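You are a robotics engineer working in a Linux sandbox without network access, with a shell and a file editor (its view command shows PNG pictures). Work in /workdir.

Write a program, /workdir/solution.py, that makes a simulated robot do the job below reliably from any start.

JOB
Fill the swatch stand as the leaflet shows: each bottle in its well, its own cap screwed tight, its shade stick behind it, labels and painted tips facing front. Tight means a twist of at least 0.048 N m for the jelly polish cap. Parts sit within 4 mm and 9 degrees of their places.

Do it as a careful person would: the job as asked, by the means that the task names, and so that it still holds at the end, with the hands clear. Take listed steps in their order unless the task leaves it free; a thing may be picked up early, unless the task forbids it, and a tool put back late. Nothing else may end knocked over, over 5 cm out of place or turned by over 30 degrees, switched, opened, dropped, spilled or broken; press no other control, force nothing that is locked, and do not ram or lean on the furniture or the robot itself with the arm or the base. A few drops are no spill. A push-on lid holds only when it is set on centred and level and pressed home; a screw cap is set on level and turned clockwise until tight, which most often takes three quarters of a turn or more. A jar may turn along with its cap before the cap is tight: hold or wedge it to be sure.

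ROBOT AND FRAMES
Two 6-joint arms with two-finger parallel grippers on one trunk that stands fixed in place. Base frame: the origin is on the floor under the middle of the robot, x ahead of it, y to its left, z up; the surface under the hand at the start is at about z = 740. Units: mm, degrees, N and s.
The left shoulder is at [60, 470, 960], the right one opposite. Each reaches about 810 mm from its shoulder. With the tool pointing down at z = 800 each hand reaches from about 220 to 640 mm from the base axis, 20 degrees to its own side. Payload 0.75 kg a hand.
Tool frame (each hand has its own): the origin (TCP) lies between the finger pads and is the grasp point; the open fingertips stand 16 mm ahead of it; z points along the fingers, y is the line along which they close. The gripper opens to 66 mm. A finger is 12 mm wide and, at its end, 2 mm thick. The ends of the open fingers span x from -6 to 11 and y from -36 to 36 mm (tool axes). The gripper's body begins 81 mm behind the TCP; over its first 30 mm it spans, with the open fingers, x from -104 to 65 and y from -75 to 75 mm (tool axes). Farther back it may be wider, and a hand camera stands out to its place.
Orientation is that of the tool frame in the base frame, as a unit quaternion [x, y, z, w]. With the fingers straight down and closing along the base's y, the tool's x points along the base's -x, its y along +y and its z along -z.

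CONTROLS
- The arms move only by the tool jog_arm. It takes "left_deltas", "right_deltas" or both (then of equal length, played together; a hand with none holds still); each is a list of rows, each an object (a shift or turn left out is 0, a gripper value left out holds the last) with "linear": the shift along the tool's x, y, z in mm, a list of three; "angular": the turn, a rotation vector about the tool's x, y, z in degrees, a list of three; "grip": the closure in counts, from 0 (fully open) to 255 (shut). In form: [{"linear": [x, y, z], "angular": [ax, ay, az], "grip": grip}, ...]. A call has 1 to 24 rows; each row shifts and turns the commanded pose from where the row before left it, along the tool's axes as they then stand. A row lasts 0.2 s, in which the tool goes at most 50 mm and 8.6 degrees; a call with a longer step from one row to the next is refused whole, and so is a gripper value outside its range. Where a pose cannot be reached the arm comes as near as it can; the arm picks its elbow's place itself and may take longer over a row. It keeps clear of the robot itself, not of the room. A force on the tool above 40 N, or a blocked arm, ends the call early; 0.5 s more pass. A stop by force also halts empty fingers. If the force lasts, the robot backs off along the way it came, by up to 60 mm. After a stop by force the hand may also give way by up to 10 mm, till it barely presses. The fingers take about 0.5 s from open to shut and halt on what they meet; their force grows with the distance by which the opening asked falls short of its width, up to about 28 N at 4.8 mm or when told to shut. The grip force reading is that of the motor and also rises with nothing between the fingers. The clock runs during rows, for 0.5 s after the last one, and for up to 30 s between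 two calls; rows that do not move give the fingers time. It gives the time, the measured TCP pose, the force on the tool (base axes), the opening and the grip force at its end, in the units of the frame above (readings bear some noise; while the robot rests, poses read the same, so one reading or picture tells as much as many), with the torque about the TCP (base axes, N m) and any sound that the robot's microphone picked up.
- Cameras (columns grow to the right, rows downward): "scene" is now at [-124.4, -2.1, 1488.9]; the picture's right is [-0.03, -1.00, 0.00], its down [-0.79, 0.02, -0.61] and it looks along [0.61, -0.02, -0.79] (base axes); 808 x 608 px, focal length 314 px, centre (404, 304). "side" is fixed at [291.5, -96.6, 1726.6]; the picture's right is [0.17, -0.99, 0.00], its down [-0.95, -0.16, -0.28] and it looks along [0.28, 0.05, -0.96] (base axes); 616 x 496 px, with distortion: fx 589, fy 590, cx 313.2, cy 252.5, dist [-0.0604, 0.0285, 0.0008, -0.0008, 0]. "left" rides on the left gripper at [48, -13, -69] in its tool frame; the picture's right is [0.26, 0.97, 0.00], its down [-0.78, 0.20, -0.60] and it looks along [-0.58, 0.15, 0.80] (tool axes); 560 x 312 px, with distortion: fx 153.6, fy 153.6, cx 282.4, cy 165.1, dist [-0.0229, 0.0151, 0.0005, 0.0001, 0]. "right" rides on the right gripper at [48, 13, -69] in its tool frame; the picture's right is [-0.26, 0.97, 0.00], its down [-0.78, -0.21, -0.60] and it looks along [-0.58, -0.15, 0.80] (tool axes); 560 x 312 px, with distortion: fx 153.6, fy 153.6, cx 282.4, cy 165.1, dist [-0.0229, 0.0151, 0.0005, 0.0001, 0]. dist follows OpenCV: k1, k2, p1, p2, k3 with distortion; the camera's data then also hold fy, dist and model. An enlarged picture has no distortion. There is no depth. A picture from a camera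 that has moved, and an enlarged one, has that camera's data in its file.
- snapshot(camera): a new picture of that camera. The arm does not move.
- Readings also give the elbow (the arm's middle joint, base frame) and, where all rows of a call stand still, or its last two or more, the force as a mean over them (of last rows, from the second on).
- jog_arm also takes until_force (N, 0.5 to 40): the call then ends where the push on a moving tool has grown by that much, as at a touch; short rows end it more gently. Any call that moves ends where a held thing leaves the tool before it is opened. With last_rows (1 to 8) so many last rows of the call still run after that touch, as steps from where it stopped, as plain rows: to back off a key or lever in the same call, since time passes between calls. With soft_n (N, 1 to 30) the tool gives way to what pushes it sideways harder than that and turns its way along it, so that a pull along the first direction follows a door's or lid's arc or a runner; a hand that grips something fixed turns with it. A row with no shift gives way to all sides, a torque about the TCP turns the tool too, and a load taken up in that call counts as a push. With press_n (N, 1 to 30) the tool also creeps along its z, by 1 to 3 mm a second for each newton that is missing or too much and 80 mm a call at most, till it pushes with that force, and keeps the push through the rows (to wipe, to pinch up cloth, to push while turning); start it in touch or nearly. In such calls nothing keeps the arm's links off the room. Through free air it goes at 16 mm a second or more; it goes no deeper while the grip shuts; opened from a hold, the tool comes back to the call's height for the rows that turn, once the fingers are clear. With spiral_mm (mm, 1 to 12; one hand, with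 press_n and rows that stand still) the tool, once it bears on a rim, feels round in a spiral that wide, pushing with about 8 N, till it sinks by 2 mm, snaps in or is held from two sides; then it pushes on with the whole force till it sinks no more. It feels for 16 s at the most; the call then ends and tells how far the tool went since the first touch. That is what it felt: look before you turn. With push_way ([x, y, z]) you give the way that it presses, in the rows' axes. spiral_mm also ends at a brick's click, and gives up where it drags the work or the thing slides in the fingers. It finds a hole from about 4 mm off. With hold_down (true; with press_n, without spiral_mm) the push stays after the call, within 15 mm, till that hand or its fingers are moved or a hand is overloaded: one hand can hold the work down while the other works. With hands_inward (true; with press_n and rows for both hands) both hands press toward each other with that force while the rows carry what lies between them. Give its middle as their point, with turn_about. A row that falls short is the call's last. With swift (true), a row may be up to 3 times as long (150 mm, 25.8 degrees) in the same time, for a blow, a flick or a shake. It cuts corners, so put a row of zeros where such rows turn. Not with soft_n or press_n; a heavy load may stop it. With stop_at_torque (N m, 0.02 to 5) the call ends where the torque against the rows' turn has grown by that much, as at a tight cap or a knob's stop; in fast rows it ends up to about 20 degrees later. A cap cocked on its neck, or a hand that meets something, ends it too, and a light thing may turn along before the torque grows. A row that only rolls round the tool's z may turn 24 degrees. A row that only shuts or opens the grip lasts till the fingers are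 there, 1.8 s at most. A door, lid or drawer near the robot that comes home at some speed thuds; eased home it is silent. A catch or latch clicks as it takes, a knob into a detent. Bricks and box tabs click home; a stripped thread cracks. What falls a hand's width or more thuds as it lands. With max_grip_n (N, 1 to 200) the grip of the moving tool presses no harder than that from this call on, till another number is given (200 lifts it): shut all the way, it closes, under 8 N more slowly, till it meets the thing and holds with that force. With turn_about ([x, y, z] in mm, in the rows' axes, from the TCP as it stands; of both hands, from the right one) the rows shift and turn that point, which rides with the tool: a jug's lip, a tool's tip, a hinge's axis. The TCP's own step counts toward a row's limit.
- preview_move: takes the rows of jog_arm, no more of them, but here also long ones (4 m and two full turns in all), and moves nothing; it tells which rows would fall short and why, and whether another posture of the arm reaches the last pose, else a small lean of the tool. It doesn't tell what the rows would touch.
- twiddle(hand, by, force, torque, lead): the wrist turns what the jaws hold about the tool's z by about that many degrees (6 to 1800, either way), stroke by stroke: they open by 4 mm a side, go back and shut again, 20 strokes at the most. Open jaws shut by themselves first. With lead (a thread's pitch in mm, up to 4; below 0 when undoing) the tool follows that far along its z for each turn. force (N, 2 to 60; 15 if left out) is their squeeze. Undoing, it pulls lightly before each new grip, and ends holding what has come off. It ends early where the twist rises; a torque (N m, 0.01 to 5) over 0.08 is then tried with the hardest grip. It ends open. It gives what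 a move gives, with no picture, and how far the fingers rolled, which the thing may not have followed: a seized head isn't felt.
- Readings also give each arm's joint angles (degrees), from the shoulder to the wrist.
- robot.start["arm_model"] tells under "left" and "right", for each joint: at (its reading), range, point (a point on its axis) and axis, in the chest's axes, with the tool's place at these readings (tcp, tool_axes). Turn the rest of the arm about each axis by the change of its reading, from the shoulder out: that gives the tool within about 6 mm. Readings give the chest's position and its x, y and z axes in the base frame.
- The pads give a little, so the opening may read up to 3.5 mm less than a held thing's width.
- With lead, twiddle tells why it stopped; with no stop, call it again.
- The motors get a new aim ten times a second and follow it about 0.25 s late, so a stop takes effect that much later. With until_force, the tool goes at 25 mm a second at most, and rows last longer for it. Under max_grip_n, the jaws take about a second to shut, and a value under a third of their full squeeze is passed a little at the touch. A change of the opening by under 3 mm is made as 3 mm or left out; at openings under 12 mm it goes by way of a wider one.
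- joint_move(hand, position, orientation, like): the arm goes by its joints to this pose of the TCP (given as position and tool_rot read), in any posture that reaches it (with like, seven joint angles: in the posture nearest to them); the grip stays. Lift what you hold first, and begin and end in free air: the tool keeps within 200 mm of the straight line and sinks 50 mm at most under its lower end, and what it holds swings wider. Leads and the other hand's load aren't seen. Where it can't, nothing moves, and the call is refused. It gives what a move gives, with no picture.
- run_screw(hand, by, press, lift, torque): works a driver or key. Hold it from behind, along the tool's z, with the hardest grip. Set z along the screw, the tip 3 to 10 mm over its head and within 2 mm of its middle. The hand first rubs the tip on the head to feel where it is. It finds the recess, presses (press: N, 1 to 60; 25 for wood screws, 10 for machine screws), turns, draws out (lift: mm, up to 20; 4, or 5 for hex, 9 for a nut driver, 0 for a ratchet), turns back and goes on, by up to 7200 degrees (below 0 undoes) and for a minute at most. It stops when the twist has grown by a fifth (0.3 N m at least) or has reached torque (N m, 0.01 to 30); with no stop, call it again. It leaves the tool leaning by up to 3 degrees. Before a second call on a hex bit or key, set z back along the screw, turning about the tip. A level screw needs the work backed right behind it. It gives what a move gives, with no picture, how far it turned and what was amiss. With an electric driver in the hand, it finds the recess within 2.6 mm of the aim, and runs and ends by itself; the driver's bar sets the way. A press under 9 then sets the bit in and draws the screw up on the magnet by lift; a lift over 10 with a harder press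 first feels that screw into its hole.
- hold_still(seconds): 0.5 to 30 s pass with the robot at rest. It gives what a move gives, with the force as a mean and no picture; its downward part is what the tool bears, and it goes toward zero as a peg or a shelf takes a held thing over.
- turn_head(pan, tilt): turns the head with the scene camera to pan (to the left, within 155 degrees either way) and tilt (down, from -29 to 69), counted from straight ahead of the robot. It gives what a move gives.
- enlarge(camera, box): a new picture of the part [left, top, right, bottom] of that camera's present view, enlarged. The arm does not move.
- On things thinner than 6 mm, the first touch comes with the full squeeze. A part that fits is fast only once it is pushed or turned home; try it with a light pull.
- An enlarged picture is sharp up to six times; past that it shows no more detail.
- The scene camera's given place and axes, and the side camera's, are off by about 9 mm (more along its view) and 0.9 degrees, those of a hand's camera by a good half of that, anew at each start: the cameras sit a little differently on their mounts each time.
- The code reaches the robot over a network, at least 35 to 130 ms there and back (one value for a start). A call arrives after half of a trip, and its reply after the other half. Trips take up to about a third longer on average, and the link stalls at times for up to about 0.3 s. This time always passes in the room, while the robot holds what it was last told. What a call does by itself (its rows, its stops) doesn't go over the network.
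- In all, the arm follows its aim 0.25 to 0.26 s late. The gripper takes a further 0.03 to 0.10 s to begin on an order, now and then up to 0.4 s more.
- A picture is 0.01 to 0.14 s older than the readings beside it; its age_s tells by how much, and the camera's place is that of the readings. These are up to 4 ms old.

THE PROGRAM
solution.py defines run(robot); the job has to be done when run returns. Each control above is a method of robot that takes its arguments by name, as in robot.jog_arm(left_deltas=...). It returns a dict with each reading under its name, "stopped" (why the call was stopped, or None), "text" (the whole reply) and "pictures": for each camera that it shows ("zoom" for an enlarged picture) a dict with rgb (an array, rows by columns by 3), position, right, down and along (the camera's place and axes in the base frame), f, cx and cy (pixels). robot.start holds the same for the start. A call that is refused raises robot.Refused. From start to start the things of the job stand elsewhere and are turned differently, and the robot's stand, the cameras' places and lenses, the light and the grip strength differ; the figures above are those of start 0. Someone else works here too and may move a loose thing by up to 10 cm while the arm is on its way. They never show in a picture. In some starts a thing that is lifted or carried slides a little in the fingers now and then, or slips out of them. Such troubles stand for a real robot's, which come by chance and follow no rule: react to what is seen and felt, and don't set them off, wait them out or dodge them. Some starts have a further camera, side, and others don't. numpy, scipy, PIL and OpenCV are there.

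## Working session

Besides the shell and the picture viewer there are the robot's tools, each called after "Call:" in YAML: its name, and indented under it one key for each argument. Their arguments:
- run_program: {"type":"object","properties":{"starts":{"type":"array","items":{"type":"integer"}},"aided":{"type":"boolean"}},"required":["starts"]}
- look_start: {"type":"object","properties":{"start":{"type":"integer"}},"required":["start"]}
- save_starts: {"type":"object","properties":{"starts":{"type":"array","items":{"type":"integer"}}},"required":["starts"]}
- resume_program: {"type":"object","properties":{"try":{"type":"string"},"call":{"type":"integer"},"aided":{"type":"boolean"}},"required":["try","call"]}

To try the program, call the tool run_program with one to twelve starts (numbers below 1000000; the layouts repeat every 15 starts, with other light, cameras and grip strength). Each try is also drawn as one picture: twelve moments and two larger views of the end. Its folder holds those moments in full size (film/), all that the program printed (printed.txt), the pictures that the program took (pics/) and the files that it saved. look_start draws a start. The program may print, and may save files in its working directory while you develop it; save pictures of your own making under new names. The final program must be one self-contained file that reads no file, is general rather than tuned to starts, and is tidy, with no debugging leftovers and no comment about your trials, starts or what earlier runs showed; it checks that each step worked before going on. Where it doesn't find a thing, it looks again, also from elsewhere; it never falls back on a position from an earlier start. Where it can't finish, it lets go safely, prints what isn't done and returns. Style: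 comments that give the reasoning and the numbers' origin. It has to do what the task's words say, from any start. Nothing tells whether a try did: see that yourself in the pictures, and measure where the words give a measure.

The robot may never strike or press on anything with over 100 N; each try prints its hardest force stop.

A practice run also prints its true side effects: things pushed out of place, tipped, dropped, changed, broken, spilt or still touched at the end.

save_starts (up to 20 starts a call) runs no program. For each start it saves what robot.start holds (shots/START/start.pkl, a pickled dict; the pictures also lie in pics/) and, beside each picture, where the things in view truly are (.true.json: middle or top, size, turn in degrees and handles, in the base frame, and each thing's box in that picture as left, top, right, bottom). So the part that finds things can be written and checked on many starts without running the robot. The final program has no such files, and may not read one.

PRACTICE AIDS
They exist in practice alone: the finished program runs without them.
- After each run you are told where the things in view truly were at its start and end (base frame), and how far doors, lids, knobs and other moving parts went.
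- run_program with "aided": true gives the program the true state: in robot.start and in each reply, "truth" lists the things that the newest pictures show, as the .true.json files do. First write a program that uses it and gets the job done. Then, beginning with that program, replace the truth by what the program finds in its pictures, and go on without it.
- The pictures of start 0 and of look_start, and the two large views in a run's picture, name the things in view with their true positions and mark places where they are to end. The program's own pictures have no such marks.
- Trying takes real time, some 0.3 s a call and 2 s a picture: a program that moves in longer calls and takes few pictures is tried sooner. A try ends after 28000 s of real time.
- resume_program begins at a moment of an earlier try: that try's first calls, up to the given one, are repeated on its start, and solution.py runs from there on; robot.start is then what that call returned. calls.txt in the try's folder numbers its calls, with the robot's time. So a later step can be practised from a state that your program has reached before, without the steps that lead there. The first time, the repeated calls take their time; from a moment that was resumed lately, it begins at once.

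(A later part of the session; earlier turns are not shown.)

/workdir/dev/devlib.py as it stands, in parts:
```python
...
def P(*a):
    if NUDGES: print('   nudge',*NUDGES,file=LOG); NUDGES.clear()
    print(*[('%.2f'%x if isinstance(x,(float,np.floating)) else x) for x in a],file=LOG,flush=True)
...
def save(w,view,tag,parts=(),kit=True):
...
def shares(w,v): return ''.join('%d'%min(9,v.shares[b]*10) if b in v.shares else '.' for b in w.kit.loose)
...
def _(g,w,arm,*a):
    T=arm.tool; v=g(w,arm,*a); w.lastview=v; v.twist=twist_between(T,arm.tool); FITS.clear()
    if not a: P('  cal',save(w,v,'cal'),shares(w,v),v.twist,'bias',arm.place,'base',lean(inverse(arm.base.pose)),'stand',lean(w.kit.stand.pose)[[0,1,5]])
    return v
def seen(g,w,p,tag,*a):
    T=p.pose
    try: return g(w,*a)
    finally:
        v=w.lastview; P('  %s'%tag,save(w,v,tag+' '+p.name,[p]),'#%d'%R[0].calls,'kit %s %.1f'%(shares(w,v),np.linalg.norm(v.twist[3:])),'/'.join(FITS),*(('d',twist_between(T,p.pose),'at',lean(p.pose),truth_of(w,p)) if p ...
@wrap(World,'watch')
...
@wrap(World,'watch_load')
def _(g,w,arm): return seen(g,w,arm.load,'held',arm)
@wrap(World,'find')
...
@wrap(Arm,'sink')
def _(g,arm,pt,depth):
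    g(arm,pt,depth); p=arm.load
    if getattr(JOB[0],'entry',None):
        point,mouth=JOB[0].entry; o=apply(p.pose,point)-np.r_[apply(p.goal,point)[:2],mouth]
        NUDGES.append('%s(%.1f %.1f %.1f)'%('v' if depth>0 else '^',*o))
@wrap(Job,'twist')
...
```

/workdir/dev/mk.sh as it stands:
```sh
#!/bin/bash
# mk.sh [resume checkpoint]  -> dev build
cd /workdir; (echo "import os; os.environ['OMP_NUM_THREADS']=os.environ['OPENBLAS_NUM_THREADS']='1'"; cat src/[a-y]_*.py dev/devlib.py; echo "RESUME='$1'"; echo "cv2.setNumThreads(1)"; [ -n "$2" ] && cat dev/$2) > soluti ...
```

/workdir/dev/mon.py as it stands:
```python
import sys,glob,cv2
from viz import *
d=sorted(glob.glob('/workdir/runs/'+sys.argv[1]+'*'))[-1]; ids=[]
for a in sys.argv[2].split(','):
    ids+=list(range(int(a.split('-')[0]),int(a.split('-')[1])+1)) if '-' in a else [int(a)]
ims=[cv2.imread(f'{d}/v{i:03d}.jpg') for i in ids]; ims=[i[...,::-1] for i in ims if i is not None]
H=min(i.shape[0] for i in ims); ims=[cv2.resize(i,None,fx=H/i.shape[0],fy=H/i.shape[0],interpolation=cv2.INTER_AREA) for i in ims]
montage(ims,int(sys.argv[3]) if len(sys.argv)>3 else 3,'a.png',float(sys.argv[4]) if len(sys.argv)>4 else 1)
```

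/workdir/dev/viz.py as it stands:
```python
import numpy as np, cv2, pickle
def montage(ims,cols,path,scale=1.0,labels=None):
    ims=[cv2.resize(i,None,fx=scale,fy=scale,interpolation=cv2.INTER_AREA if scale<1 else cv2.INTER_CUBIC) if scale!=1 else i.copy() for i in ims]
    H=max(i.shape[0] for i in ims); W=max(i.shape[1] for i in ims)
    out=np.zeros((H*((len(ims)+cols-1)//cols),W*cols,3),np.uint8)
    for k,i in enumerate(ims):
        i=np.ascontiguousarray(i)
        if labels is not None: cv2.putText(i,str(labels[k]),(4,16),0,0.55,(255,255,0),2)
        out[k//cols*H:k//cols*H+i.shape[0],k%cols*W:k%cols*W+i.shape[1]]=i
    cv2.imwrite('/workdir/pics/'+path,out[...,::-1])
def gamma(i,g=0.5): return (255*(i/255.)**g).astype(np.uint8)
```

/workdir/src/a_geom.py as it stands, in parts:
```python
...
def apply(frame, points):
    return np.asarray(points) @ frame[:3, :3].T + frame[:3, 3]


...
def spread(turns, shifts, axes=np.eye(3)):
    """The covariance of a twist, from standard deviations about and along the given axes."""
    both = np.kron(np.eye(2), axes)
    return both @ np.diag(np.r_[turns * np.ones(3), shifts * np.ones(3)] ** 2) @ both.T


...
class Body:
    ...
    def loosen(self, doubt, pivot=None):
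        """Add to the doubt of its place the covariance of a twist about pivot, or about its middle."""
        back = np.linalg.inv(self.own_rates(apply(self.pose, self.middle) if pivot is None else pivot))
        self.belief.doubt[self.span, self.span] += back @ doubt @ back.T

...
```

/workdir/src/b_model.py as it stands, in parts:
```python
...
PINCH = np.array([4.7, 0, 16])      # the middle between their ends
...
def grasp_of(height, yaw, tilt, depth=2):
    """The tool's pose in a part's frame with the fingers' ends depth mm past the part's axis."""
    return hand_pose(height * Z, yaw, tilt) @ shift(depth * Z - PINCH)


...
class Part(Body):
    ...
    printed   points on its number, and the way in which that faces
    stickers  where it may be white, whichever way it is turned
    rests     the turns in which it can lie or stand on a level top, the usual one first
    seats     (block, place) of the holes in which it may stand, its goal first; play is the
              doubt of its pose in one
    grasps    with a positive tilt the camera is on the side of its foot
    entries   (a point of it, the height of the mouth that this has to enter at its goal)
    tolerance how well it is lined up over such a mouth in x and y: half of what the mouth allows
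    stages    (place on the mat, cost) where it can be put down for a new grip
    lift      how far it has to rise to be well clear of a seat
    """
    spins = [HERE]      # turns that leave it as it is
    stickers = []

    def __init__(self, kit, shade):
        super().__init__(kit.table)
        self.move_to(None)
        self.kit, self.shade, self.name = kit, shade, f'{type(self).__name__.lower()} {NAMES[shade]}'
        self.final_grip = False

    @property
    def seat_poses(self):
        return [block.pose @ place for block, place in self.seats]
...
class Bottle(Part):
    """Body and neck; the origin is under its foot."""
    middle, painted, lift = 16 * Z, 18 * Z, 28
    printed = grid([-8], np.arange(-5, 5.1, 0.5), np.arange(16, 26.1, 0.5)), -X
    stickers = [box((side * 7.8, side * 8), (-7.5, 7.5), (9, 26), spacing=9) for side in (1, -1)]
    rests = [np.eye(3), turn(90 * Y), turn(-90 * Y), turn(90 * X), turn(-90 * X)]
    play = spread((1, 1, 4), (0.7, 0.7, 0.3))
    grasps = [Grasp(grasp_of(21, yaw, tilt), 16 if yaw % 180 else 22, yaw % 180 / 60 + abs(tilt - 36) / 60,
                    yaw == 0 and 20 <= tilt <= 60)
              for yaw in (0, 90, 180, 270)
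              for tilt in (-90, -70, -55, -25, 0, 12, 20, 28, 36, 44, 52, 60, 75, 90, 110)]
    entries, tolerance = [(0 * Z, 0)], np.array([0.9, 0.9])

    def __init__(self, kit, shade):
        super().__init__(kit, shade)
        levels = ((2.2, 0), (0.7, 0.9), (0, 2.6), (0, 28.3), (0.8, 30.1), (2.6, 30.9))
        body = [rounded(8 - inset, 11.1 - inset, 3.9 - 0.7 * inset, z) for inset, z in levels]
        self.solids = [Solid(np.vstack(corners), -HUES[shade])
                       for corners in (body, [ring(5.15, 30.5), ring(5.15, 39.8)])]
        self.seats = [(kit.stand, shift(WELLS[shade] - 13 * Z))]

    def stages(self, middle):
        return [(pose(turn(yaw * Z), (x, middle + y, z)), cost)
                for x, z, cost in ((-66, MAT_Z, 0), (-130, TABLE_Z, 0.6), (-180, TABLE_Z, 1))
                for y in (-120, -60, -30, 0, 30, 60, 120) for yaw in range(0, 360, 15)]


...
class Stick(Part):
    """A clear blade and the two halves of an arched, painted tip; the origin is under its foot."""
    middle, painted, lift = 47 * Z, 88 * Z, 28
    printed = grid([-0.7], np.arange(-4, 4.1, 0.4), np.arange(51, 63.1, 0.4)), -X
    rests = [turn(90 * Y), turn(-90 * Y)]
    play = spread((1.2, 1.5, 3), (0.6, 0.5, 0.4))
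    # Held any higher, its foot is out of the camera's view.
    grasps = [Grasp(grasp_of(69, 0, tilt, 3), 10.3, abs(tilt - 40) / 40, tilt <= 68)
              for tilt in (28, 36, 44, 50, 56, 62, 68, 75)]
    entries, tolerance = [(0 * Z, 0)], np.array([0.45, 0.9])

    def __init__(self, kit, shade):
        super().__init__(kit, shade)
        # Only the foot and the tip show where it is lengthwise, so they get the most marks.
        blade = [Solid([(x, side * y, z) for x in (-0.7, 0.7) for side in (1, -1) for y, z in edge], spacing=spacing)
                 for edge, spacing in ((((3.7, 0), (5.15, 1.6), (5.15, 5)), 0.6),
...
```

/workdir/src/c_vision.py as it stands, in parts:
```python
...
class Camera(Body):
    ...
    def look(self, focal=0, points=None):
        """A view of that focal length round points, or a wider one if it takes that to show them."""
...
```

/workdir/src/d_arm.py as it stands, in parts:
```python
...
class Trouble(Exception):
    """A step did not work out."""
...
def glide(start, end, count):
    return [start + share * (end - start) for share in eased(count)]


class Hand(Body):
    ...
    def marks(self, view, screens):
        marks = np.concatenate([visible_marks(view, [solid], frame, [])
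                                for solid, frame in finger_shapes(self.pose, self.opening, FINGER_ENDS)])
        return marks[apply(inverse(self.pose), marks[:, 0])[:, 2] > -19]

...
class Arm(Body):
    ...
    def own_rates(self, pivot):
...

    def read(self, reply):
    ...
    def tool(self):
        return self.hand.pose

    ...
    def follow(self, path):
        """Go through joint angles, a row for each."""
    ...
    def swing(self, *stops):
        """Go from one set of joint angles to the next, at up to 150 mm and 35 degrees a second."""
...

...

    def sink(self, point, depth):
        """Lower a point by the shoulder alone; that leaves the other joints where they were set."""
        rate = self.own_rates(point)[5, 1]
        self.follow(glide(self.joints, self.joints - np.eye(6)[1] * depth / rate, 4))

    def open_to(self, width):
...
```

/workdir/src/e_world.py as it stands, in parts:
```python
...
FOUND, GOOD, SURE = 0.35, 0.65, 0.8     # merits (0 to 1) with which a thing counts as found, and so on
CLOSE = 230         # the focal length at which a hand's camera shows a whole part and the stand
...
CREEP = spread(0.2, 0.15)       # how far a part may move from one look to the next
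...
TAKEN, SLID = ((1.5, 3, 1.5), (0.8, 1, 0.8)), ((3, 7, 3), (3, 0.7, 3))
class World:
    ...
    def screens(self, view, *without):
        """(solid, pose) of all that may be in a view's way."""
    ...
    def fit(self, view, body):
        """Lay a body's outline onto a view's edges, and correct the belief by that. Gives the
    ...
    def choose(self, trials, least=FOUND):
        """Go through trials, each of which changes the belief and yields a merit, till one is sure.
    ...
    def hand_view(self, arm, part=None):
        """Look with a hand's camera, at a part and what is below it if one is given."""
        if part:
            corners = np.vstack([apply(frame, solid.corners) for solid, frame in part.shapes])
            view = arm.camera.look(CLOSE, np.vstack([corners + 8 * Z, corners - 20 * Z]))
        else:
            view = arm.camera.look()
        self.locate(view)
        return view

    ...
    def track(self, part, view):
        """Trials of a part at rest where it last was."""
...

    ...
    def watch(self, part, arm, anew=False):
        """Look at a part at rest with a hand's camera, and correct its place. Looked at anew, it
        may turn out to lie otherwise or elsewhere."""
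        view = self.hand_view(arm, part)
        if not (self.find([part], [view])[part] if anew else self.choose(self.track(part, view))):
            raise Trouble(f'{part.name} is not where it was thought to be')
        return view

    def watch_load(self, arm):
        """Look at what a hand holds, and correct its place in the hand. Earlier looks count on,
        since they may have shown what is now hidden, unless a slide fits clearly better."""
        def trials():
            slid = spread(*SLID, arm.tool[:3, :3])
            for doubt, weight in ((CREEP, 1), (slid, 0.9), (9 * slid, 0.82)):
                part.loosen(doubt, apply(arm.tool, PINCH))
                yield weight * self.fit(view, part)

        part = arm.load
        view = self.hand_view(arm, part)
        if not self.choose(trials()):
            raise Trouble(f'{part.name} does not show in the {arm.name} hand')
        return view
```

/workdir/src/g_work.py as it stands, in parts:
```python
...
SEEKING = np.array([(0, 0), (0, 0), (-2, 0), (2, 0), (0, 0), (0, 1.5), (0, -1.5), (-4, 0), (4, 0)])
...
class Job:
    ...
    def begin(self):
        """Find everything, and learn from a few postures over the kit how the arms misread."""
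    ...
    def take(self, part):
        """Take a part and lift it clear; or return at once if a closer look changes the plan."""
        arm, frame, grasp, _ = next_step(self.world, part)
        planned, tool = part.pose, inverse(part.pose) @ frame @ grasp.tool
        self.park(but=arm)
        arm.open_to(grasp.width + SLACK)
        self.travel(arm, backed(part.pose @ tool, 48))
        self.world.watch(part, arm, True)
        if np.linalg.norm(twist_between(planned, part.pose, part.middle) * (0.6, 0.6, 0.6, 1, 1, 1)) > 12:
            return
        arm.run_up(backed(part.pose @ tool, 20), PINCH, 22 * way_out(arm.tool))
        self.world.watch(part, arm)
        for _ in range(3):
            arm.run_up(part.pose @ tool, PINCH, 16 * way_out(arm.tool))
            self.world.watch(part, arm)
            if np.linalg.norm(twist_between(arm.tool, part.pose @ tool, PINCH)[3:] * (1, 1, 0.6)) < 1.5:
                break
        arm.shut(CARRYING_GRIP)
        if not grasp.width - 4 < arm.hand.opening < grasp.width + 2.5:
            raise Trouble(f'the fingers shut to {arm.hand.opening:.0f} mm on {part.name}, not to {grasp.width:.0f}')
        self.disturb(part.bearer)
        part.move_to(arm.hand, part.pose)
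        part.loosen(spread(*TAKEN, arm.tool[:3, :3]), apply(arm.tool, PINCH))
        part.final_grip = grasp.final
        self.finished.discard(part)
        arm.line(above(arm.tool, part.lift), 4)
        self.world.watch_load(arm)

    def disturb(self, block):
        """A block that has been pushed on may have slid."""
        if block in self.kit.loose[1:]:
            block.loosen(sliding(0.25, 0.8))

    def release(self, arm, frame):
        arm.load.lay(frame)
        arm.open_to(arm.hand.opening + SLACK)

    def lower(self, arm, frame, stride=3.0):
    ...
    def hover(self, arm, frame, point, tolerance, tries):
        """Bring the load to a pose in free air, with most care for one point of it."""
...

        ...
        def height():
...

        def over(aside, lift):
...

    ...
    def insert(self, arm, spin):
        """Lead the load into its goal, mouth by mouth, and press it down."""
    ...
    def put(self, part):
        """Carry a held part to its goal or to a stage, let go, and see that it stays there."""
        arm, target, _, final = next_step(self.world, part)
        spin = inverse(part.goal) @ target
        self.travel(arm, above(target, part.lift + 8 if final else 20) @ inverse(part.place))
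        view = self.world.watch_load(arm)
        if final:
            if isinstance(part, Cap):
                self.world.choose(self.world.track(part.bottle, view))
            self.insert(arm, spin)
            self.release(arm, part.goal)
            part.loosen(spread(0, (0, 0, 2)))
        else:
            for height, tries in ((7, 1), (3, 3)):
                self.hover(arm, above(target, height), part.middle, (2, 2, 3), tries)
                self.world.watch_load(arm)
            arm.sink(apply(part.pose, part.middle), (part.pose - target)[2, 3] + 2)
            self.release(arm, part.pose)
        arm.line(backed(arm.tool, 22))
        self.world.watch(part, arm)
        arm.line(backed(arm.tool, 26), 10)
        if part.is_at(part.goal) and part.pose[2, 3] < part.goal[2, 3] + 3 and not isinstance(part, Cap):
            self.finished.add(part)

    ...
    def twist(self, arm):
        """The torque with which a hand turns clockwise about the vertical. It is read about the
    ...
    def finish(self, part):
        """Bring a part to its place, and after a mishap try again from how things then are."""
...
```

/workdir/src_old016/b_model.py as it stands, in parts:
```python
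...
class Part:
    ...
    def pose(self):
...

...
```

```bash
cd /workdir/dev && awk '/^TAKE bottle 03/{f=1} /^TAKE bottle 05/{f=0} f' ../runs/032_start143/out.txt | grep -E "held|plan|shut|PRINT" | sed -E 's/kit [^ ]* //' | cut -c1-170 | sed -n 8,40p; python mon.py 032_start146 214,215,220,221 4 0.7
```

```text
 plan right tilt 52 res 20 elbow 58 [-66. 110. -24.   0.  -0.  14.]  cpu 0.1
  shut 21.60 20.20
  held 49 #150 1.3 0.56/0.66/0.65 d [-1.8  3.9  1.5 -0.6 -1.7  1.7] at [-65.5 109.5   9.4   3.8   1.3  15.5] TRUE-est [ 0.7  0.  -0.4] y-76.0 t1
 plan right tilt 56 res 24 elbow 62 [  1.  23. -13.   0.   0.  -0.] final cpu 0.1
  held 50 #152 0.7 0.63/0.67/0.65 d [ 0.1  1.4  1.2 -0.7  0.1 -0.4] at [-1.3 23.5 21.3  2.1 -0.1  0.9] TRUE-est [ 1.1  0.5 -1.3] y-92.0 t4
  held 51 #154 0.6 0.64/0.62/0.54 d [-0.   0.5  0.6  0.1  0.4 -0.2] at [ 1.2 24.   2.7  0.9  0.   0.4] TRUE-est [ 0.9 -0.  -0.7] y-93.0 t6
  held 52 #158 0.6 0.53/0.56/0.65 d [ 1.7 10.3 -0.   1.  -0.1  0.9] at [ 0.2 23.9 -1.8 10.7 -1.6  0.2] TRUE-est [-4.4 -0.3 -0.9] y-93.0 t6
  held 53 #162 0.2 0.62/0.62/0.69 d [-0.   0.4  0.2  0.3  0.   0.2] at [ 0.2 23.6 -3.2  0.8 -0.  -0.3] TRUE-est [-4.   0.4 -1.8] y-94.0 t17
PRINT Trying again, since bottle 03 Ice does not go all the way down.
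 plan right tilt 69 res 13 elbow 63 [  0.  23. -13.   0.   0.  -0.] final cpu 0.1
  held 57 #176 1.3 0.58/0.55/0.65 d [ 0.1  1.3  0.1 -1.9  0.5  0.2] at [-1.9 24.6 21.8  1.7 -0.5  0.3] TRUE-est [-3.2 -0.5 -1.8] y-91.0 t10
  held 58 #178 0.5 0.50/0.73/0.45 d [-0.5 -3.2  0.1  0.3 -0.5 -2.5] at [ 0.2 23.8  1.2 -2.6  0.2 -0.1] TRUE-est [-2.8  0.1  0.8] y-92.0 t11
  held 59 #183 0.3 0.68/0.56/0.63 d [-0.1 -0.5  0.4  0.3 -0.1 -0.1] at [ 0.7 23.6 -3.5 -0.3  0.5  0.3] TRUE-est [-2.1  0.2  0.5] y-92.0 t9
 plan left tilt 52 res 23 elbow 121 [-61. 280. -24.  -0.  -0.   1.]  cpu 0.1
  shut 21.60 19.90
  held 64 #200 1.2 0.62/0.61/0.63 d [ 0.6 -0.8 -0.2 -0.8 -1.2  0.7] at [-61.7 278.6   4.4  -0.8  -0.6   0.4] TRUE-est [ 2.5 -0.4 -0.4] y-90.0 t0
 plan left tilt 52 res 25 elbow 61 [-66.  -8. -24.   0.   0. -15.]  cpu 0.1
  held 65 #203 1.6 0.67/0.71/0.65 d [-0.1 -0.5  0.  -0.3  1.3 -0.4] at [-66.2  -9.8  -4.2   0.3   0.3 -14.8] TRUE-est [ 2.6 -1.4 -0.8] y-106.0 t1
  held 66 #205 2.3 0.59/0.76/0.61 d [ 0.9  7.2 -0.3 -0.8 -1.2 -0.1] at [-68.1  -9.5 -17.8   7.7  -0.8 -15.5] TRUE-est [ 0.9  0.8 -0. ] y-106.0 t1
  held 67 #207 0.5 0.74/0.77/0.82 d [-0.3 -1.  -0.2  1.   0.  -0.3] at [-64.4  -7.1 -20.5  -0.9   0.3 -15.2] TRUE-est [0.2 1.  0.5] y-105.0 t7
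 plan right tilt 36 res 34 elbow 66 [-63.  -8. -24.  -0.   0. -15.]  cpu 0.1
  shut 21.60 19.90
  held 72 #223 0.3 0.71/0.75/0.77 d [ 0.4  0.  -0.   0.6  0.4  0.1] at [-61.2  -5.2   6.9   0.   -0.9 -15.3] TRUE-est [0.7 0.5 0.1] y-105.0 t1
 plan right tilt 36 res 32 elbow 66 [  0. -23. -13.   0.   0.  -0.] final cpu 0.1
  held 73 #225 1.2 0.69/0.71/0.75 d [ 0.2  0.6  0.1 -0.6  1.2  0.1] at [  0.5 -22.3  20.1   1.1  -0.2  -0.3] TRUE-est [ 0.6  0.3 -0.1] y-90.0 t0
  held 74 #227 3.3 0.67/0.72/0.84 d [ 1.4 15.9  2.  -6.4  1.6  1.5] at [ -6.3 -21.    5.2  15.9  -0.8   2.2] TRUE-est [ 1.2 -0.7 -1.4] y-90.0 t1
  held 75 #233 1.7 0.74/0.81/0.75 d [ 0.   0.5  0.1  1.2 -0.6 -0.7] at [  0.1 -22.9  -2.9   0.9  -0.1  -0.5] TRUE-est [-1.9 -0.  -0.1] y-93.0 t17
PRINT Trying again, since bottle 04 Blush does not go all the way down.
 plan right tilt 54 res 33 elbow 74 [  1. -22. -13.   0.   0.  -0.] final cpu 0.1
  held 79 #245 3.8 0.81 d [ 0.1 -0.3  0.2 -3.   1.1  1.4] at [ -2.5 -21.6  22.3   0.3  -0.1   0.1] TRUE-est [ 0.9 -1.3 -2.3] y-92.0 t17
  held 80 #247 1.8 0.81 d [-0.3 -0.1 -0.2  1.4 -0.4 -1.1] at [  2.7 -22.    2.    0.    0.2  -0.3] TRUE-est [-1.2 -1.1 -1. ] y-93.0 t17
  held 81 #251 1.3 0.85 d [-0.  -0.1 -0.   0.7 -0.9 -0.6] at [ -1.4 -22.2  -3.5   0.7   0.1  -0.2] TRUE-est [-1.3  0.2  0.5] y-93.0 t17
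```

View /workdir/pics/a.png

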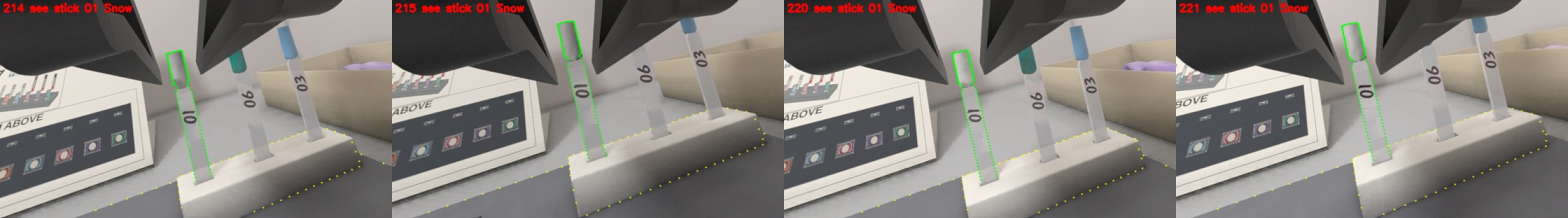

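```bash
cd /workdir && cp -r src src_old032 && python - <<'E'
import re
def sub(f,a,b):
    s=open(f).read(); assert s.count(a)==1,(f,a,s.count(a)); open(f,'w').write(s.replace(a,b))
f='src/e_world.py'
sub(f,"""            view = arm.camera.look(CLOSE, np.vstack([corners + 8 * Z, corners - 20 * Z]))
""","""            distance = np.linalg.norm(corners[0] - arm.camera.pose[:3, 3])
            view = arm.camera.look(max(CLOSE, 1.4 * distance), np.vstack([corners + 8 * Z, corners - 20 * Z]))
""")
sub(f,"else self.choose(self.track(part, view))):","else self.choose(self.track(part, view), FOUND / 2)):")
s=open(f).read(); i=s.index("    def watch_load(")
s=s[:i]+'''    def watch_load(self, arm, across=False):
        """Look at what a hand holds, and correct its place in the hand. Earlier looks count on,
        since they may have shown what is now hidden, unless a slide fits clearly better.

        The hand's own camera lies in the plane in which a part swings between the fingers, and
        hardly sees that swing. The parked hand's camera sees it from across the table.
        """
        def trials():
            slid = spread(*SLID, arm.tool[:3, :3])
            for doubt, weight in ((CREEP, 1), (slid, 0.9), (9 * slid, 0.82)):
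                part.loosen(doubt, apply(arm.tool, PINCH))
                yield weight * np.mean([self.fit(view, part) for view in views])

        part = arm.load
        views = [self.hand_view(arm, part)]
        if across:
            view = self.hand_view(self.arms[arm is self.arms[0]], part)
            if len(part.marks(view, self.screens(view, part))) >= 25:
                views.insert(0, view)
        if not self.choose(trials()):
            raise Trouble(f'{part.name} does not show in the {arm.name} hand')
        return views[-1]
'''
open(f,'w').write(s)
f='src/d_arm.py'
sub(f,'''    def sink(self, point, depth):
        """Lower a point by the shoulder alone; that leaves the other joints where they were set."""
        rate = self.own_rates(point)[5, 1]
        self.follow(glide(self.joints, self.joints - np.eye(6)[1] * depth / rate, 4))
''','''    def sink(self, point, depth, rock=0):
        """Lower a point by the shoulder alone; that leaves the other joints where they were set.
        Waist and elbow may meanwhile rock it twice round a circle of rock mm, which frees it from a rim."""
        rates, count = self.own_rates(point)[3:], 12 if rock else 4
        path = np.array(glide(self.joints, self.joints - np.eye(6)[1] * depth / rates[2, 1], count))
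        angles = np.arange(1, count)[:, None] * math.pi / 3 + (0, math.pi / 2)
        path[:-1, [0, 2]] += rock * np.sin(angles) / np.linalg.norm(rates[:2, [0, 2]], axis=0)
        self.follow(path)
''')
f='src/g_work.py'
sub(f,'''        self.world.watch_load(arm)
        for aside in SEEKING * part.tolerance:
            self.hover(arm, over(aside, 2.5), point, np.r_[part.tolerance, 4], 4)
            for _ in range(2):
                if height() > -2.5:
                    arm.sink(apply(part.pose, point), height() + 4)
            self.disturb(self.kit.stand)
            self.world.watch_load(arm)
            if height() < -2:
                return
''','''        self.world.watch_load(arm, True)
        for aside in SEEKING * part.tolerance:
            self.hover(arm, over(aside, 2.5), point, np.r_[part.tolerance, 4], 4)
            for depth, rock in ((4, 0), (6, part.rock), (6, part.rock)):
                if height() > -3.2 and (height() < -1 or rock or depth == 4):
                    arm.sink(apply(part.pose, point), height() + depth, rock)
            self.disturb(self.kit.stand)
            self.world.watch_load(arm, True)
            if height() < -2.8:
                return
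''')
sub(f,'''        view = self.world.watch_load(arm)
        if final:''','''        view = self.world.watch_load(arm, True)
        if final:''')
sub(f,'''(2, 2, 3), tries)
                self.world.watch_load(arm)''','''(2, 2, 3), tries)
                self.world.watch_load(arm, True)''')
f='src/b_model.py'
sub(f,'''    stages    (place on''','''    rock      how widely it may be rocked into such a mouth
    stages    (place on''')
sub(f,'''    stickers = []

''','''    stickers, rock = [], 0

''')
sub(f,"entries, tolerance = [(0 * Z, 0)], np.array([0.9, 0.9])","entries, tolerance, rock = [(0 * Z, 0)], np.array([0.9, 0.9]), 1.5")
sub(f,"grasp_of(69, 0, tilt, 3)","grasp_of(69, 0, tilt, 4)")
f='dev/devlib.py'
sub(f,"v=g(w,arm,*a); w.lastview=v;","v=g(w,arm,*a); w.lastviews=getattr(w,'lastviews',[])+[v];")
sub(f,"""    T=p.pose
    try: return g(w,*a)
    finally:
        v=w.lastview; P('  %s'%tag,save(w,v,tag+' '+p.name,[p]),'#%d'%R[0].calls,'kit %s %.1f'%(shares(w,v),np.linalg.norm(v.twist[3:])),""","""    T=p.pose; w.lastviews=[]
    try: return g(w,*a)
    finally:
        P('  %s'%tag,*[save(w,v,tag+' '+p.name,[p]) for v in w.lastviews],'#%d'%R[0].calls,*['%s %.1f'%(shares(w,v),np.linalg.norm(v.twist[3:])) for v in w.lastviews],""")
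sub(f,"def _(g,w,arm): return seen(g,w,arm.load,'held',arm)","def _(g,w,arm,*a): return seen(g,w,arm.load,'held',arm,*a)")
sub(f,"""def _(g,arm,pt,depth):
    g(arm,pt,depth); p=arm.load""","""def _(g,arm,pt,depth,rock=0):
    g(arm,pt,depth,rock); p=arm.load""")
sub(f,"('v' if depth>0 else '^',*o)","('w' if rock else 'v' if depth>0 else '^',*o)")
E
cat > dev/x9.py <<'E'
def quick(j):
    j.begin(); P_=j.world.parts
    for s in ((0,2) if K%2 else (4,0)):
        for part in P_[s::6]: j.finish(part)
Job.work=quick
Job.tighten=lambda j,cap: j.finished.add(cap)
E
dev/mk.sh "" x9.py
```

```text
(no output)
```

Call:
run_program:
  starts: [143,145,147,148]
  aided: true

```text
start 143: the program ran to its end; ended at 509 s after 288 calls; force stops 0; side effects: none; picture: runs/034_start143/film.png
truly, at the start (base frame, mm): jelly polish bottle middle [523.0, 187.0, 768.0], turned -90.0 degrees; shade stick middle [616.0, -243.0, 800.0], turned -90.0 degrees; jelly polish bottle middle [482.0, 126.0, 768.0], turned 61.0 degrees; shade stick middle [616.0, 190.0, 800.0], turned -90.0 degrees; jelly polish bottle middle [523.0, 232.0, 768.0], turned -90.0 degrees; shade stick middle [616.0, -329.0, 800.0], turned -90.0 degrees; jelly polish bottle middle [473.0, 232.0, 768.0], turned -90.0 degrees; shade stick middle [616.0, 233.0, 800.0], turned -90.0 degrees; jelly polish bottle middle [523.0, 142.0, 768.0], turned -90.0 degrees; shade stick middle [616.0, 147.0, 800.0], turned -90.0 degrees; jelly polish bottle middle [473.0, 187.0, 768.0], turned -90.0 degrees; shade stick middle [616.0, -286.0, 800.0], turned -90.0 degrees; jelly polish cap middle [473.0, -328.0, 782.0], turned -90.0 degrees; jelly polish cap middle [523.0, -283.0, 782.0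], turned -90.0 degrees; jelly polish cap middle [473.0, -238.0, 782.0], turned -90.0 degrees; jelly polish cap middle [542.0, -387.0, 749.0], turned 90.0 degrees
truly, at the end (base frame, mm): jelly polish bottle middle [535.0, 67.0, 779.0], turned -90.0 degrees; shade stick middle [575.0, 67.0, 804.0], turned -90.0 degrees; jelly polish bottle middle [482.0, 126.0, 768.0], turned 61.0 degrees; shade stick middle [615.0, 190.0, 800.0], turned -90.0 degrees; jelly polish bottle middle [535.0, -24.0, 779.0], turned -91.0 degrees; shade stick middle [579.0, -25.0, 804.0], turned -91.0 degrees; jelly polish bottle middle [473.0, 232.0, 768.0], turned -90.0 degrees; shade stick middle [615.0, 233.0, 800.0], turned -90.0 degrees; jelly polish bottle middle [523.0, 142.0, 768.0], turned -90.0 degrees; shade stick middle [615.0, 147.0, 800.0], turned -90.0 degrees; jelly polish bottle middle [473.0, 187.0, 768.0], turned -90.0 degrees; shade stick middle [615.0, -286.0, 800.0], turned -90.0 degrees; jelly polish cap middle [535.0, 67.0, 798.0], turned -91.0 degrees; jelly polish cap middle [523.0, -283.0, 782.0], turned -90.0 degrees; jelly polish cap middle [535.0, -24.0, 798.0], turned -120.0 degrees; jelly polish cap middle [542.0, -387.0, 749.0], turned 90.0 degrees
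Not done: bottle 02 Coral, bottle 04 Blush, bottle 05 Dusk, bottle 06 Reef, cap 02 Coral, cap 04 Blush, cap 05 Dusk, cap 06 Reef, stick 02 Coral, stick 04 Blush, stick 05 Dusk, stick 06 Reef

start 145: the program ran to its end; ended at 494 s after 293 calls; force stops 0; side effects: none; picture: runs/034_start145/film.png
truly, at the start (base frame, mm): jelly polish bottle middle [523.0, 187.0, 768.0], turned -90.0 degrees; shade stick middle [616.0, -243.0, 800.0], turned -90.0 degrees; jelly polish bottle middle [486.0, 139.0, 768.0], turned -152.0 degrees; shade stick middle [616.0, 190.0, 800.0], turned -90.0 degrees; jelly polish bottle middle [523.0, 232.0, 768.0], turned -90.0 degrees; shade stick middle [616.0, -329.0, 800.0], turned -90.0 degrees; jelly polish bottle middle [473.0, 232.0, 768.0], turned -90.0 degrees; shade stick middle [616.0, 233.0, 800.0], turned -90.0 degrees; jelly polish bottle middle [528.0, 132.0, 768.0], turned 104.0 degrees; shade stick middle [616.0, 147.0, 800.0], turned -90.0 degrees; jelly polish bottle middle [473.0, 187.0, 768.0], turned -90.0 degrees; shade stick middle [616.0, -286.0, 800.0], turned -90.0 degrees; jelly polish cap middle [473.0, -328.0, 782.0], turned -90.0 degrees; jelly polish cap middle [523.0, -283.0, 782.0], turned -90.0 degrees; jelly polish cap middle [473.0, -238.0, 782.0], turned -90.0 degrees; jelly polish cap middle [523.0, -328.0, 782.0], turned -90.0 degrees
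truly, at the end (base frame, mm): jelly polish bottle middle [533.0, 67.0, 779.0], turned -90.0 degrees; shade stick middle [579.0, 67.0, 804.0], turned -90.0 degrees; jelly polish bottle middle [486.0, 139.0, 768.0], turned -152.0 degrees; shade stick middle [615.0, 190.0, 800.0], turned -90.0 degrees; jelly polish bottle middle [534.0, -25.0, 779.0], turned -90.0 degrees; shade stick middle [577.0, -24.0, 804.0], turned -89.0 degrees; jelly polish bottle middle [473.0, 232.0, 768.0], turned -90.0 degrees; shade stick middle [615.0, 233.0, 800.0], turned -90.0 degrees; jelly polish bottle middle [528.0, 132.0, 768.0], turned 104.0 degrees; shade stick middle [615.0, 147.0, 800.0], turned -90.0 degrees; jelly polish bottle middle [473.0, 187.0, 768.0], turned -90.0 degrees; shade stick middle [615.0, -286.0, 800.0], turned -90.0 degrees; jelly polish cap middle [533.0, 67.0, 798.0], turned -90.0 degrees; jelly polish cap middle [523.0, -283.0, 782.0], turned -90.0 degrees; jelly polish cap middle [534.0, -25.0, 798.0], turned -122.0 degrees; jelly polish cap middle [523.0, -328.0, 782.0], turned -90.0 degrees
Not done: bottle 02 Coral, bottle 04 Blush, bottle 05 Dusk, bottle 06 Reef, cap 02 Coral, cap 04 Blush, cap 05 Dusk, cap 06 Reef, stick 02 Coral, stick 04 Blush, stick 05 Dusk, stick 06 Reef

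start 147: the program ran to its end; ended at 599 s after 334 calls; force stops 0; side effects: none; picture: runs/034_start147/film.png
truly, at the start (base frame, mm): jelly polish bottle middle [573.0, 187.0, 768.0], turned -90.0 degrees; shade stick middle [666.0, -243.0, 800.0], turned -90.0 degrees; jelly polish bottle middle [528.0, 124.0, 768.0], turned -127.0 degrees; shade stick middle [666.0, 190.0, 800.0], turned -90.0 degrees; jelly polish bottle middle [573.0, 232.0, 768.0], turned -90.0 degrees; shade stick middle [666.0, -329.0, 800.0], turned -90.0 degrees; jelly polish bottle middle [523.0, 232.0, 768.0], turned -90.0 degrees; shade stick middle [666.0, 233.0, 800.0], turned -90.0 degrees; jelly polish bottle middle [578.0, 130.0, 768.0], turned -5.0 degrees; shade stick middle [666.0, 147.0, 800.0], turned -90.0 degrees; jelly polish bottle middle [523.0, 187.0, 768.0], turned -90.0 degrees; shade stick middle [666.0, -286.0, 800.0], turned -90.0 degrees; jelly polish cap middle [523.0, -328.0, 782.0], turned -90.0 degrees; jelly polish cap middle [573.0, -283.0, 782.0], turned -90.0 degrees; jelly polish cap middle [523.0, -238.0, 782.0], turned -90.0 degrees; jelly polish cap middle [573.0, -328.0, 782.0], turned -90.0 degrees
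truly, at the end (base frame, mm): jelly polish bottle middle [584.0, 67.0, 779.0], turned -88.0 degrees; shade stick middle [628.0, 68.0, 804.0], turned -90.0 degrees; jelly polish bottle middle [528.0, 124.0, 768.0], turned -127.0 degrees; shade stick middle [665.0, 190.0, 800.0], turned -90.0 degrees; jelly polish bottle middle [584.0, -25.0, 779.0], turned -92.0 degrees; shade stick middle [629.0, -25.0, 804.0], turned -90.0 degrees; jelly polish bottle middle [523.0, 232.0, 768.0], turned -90.0 degrees; shade stick middle [665.0, 233.0, 800.0], turned -90.0 degrees; jelly polish bottle middle [578.0, 130.0, 768.0], turned -5.0 degrees; shade stick middle [665.0, 147.0, 800.0], turned -90.0 degrees; jelly polish bottle middle [523.0, 187.0, 768.0], turned -90.0 degrees; shade stick middle [665.0, -286.0, 800.0], turned -90.0 degrees; jelly polish cap middle [584.0, 67.0, 798.0], turned -119.0 degrees; jelly polish cap middle [573.0, -283.0, 782.0], turned -90.0 degrees; jelly polish cap middle [584.0, -25.0, 798.0], turned -6.0 degrees; jelly polish cap middle [573.0, -328.0, 782.0], turned -90.0 degrees
Not done: bottle 02 Coral, bottle 04 Blush, bottle 05 Dusk, bottle 06 Reef, cap 02 Coral, cap 04 Blush, cap 05 Dusk, cap 06 Reef, stick 02 Coral, stick 04 Blush, stick 05 Dusk, stick 06 Reef

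start 148: the program ran to its end; ended at 726 s after 408 calls; force stops 0; side effects: none; picture: runs/034_start148/film.png
truly, at the start (base frame, mm): jelly polish bottle middle [573.0, 187.0, 768.0], turned -90.0 degrees; shade stick middle [666.0, -243.0, 800.0], turned -90.0 degrees; jelly polish bottle middle [523.0, 142.0, 768.0], turned -90.0 degrees; shade stick middle [666.0, 190.0, 800.0], turned -90.0 degrees; jelly polish bottle middle [573.0, 232.0, 768.0], turned -90.0 degrees; shade stick middle [666.0, -329.0, 800.0], turned -90.0 degrees; jelly polish bottle middle [523.0, 232.0, 768.0], turned -90.0 degrees; shade stick middle [666.0, 233.0, 800.0], turned -90.0 degrees; jelly polish bottle middle [588.0, 147.0, 768.0], turned 129.0 degrees; shade stick middle [666.0, 147.0, 800.0], turned -90.0 degrees; jelly polish bottle middle [504.0, 192.0, 768.0], turned -15.0 degrees; shade stick middle [666.0, -286.0, 800.0], turned -90.0 degrees; jelly polish cap middle [523.0, -328.0, 782.0], turned -90.0 degrees; jelly polish cap middle [573.0, -283.0, 782.0], turned -90.0 degrees; jelly polish cap middle [523.0, -238.0, 782.0], turned -90.0 degrees; jelly polish cap middle [573.0, -328.0, 782.0], turned -90.0 degrees
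truly, at the end (base frame, mm): jelly polish bottle middle [583.0, 67.0, 779.0], turned -90.0 degrees; shade stick middle [624.0, 68.0, 804.0], turned -90.0 degrees; jelly polish bottle middle [523.0, 142.0, 768.0], turned -90.0 degrees; shade stick middle [665.0, 190.0, 800.0], turned -90.0 degrees; jelly polish bottle middle [573.0, 232.0, 768.0], turned -90.0 degrees; shade stick middle [665.0, -329.0, 800.0], turned -90.0 degrees; jelly polish bottle middle [523.0, 232.0, 768.0], turned -90.0 degrees; shade stick middle [665.0, 233.0, 800.0], turned -90.0 degrees; jelly polish bottle middle [584.0, -116.0, 779.0], turned -90.0 degrees; shade stick middle [625.0, -116.0, 804.0], turned -90.0 degrees; jelly polish bottle middle [504.0, 192.0, 768.0], turned -15.0 degrees; shade stick middle [665.0, -286.0, 800.0], turned -90.0 degrees; jelly polish cap middle [583.0, 67.0, 798.0], turned -87.0 degrees; jelly polish cap middle [573.0, -283.0, 782.0], turned -90.0 degrees; jelly polish cap middle [523.0, -238.0, 782.0], turned -90.0 degrees; jelly polish cap middle [573.0, -328.0, 782.0], turned -90.0 degrees
Not done: bottle 02 Coral, bottle 03 Ice, bottle 04 Blush, bottle 06 Reef, cap 02 Coral, cap 03 Ice, cap 04 Blush, cap 06 Reef, stick 02 Coral, stick 03 Ice, stick 04 Blush, stick 06 Reef
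```

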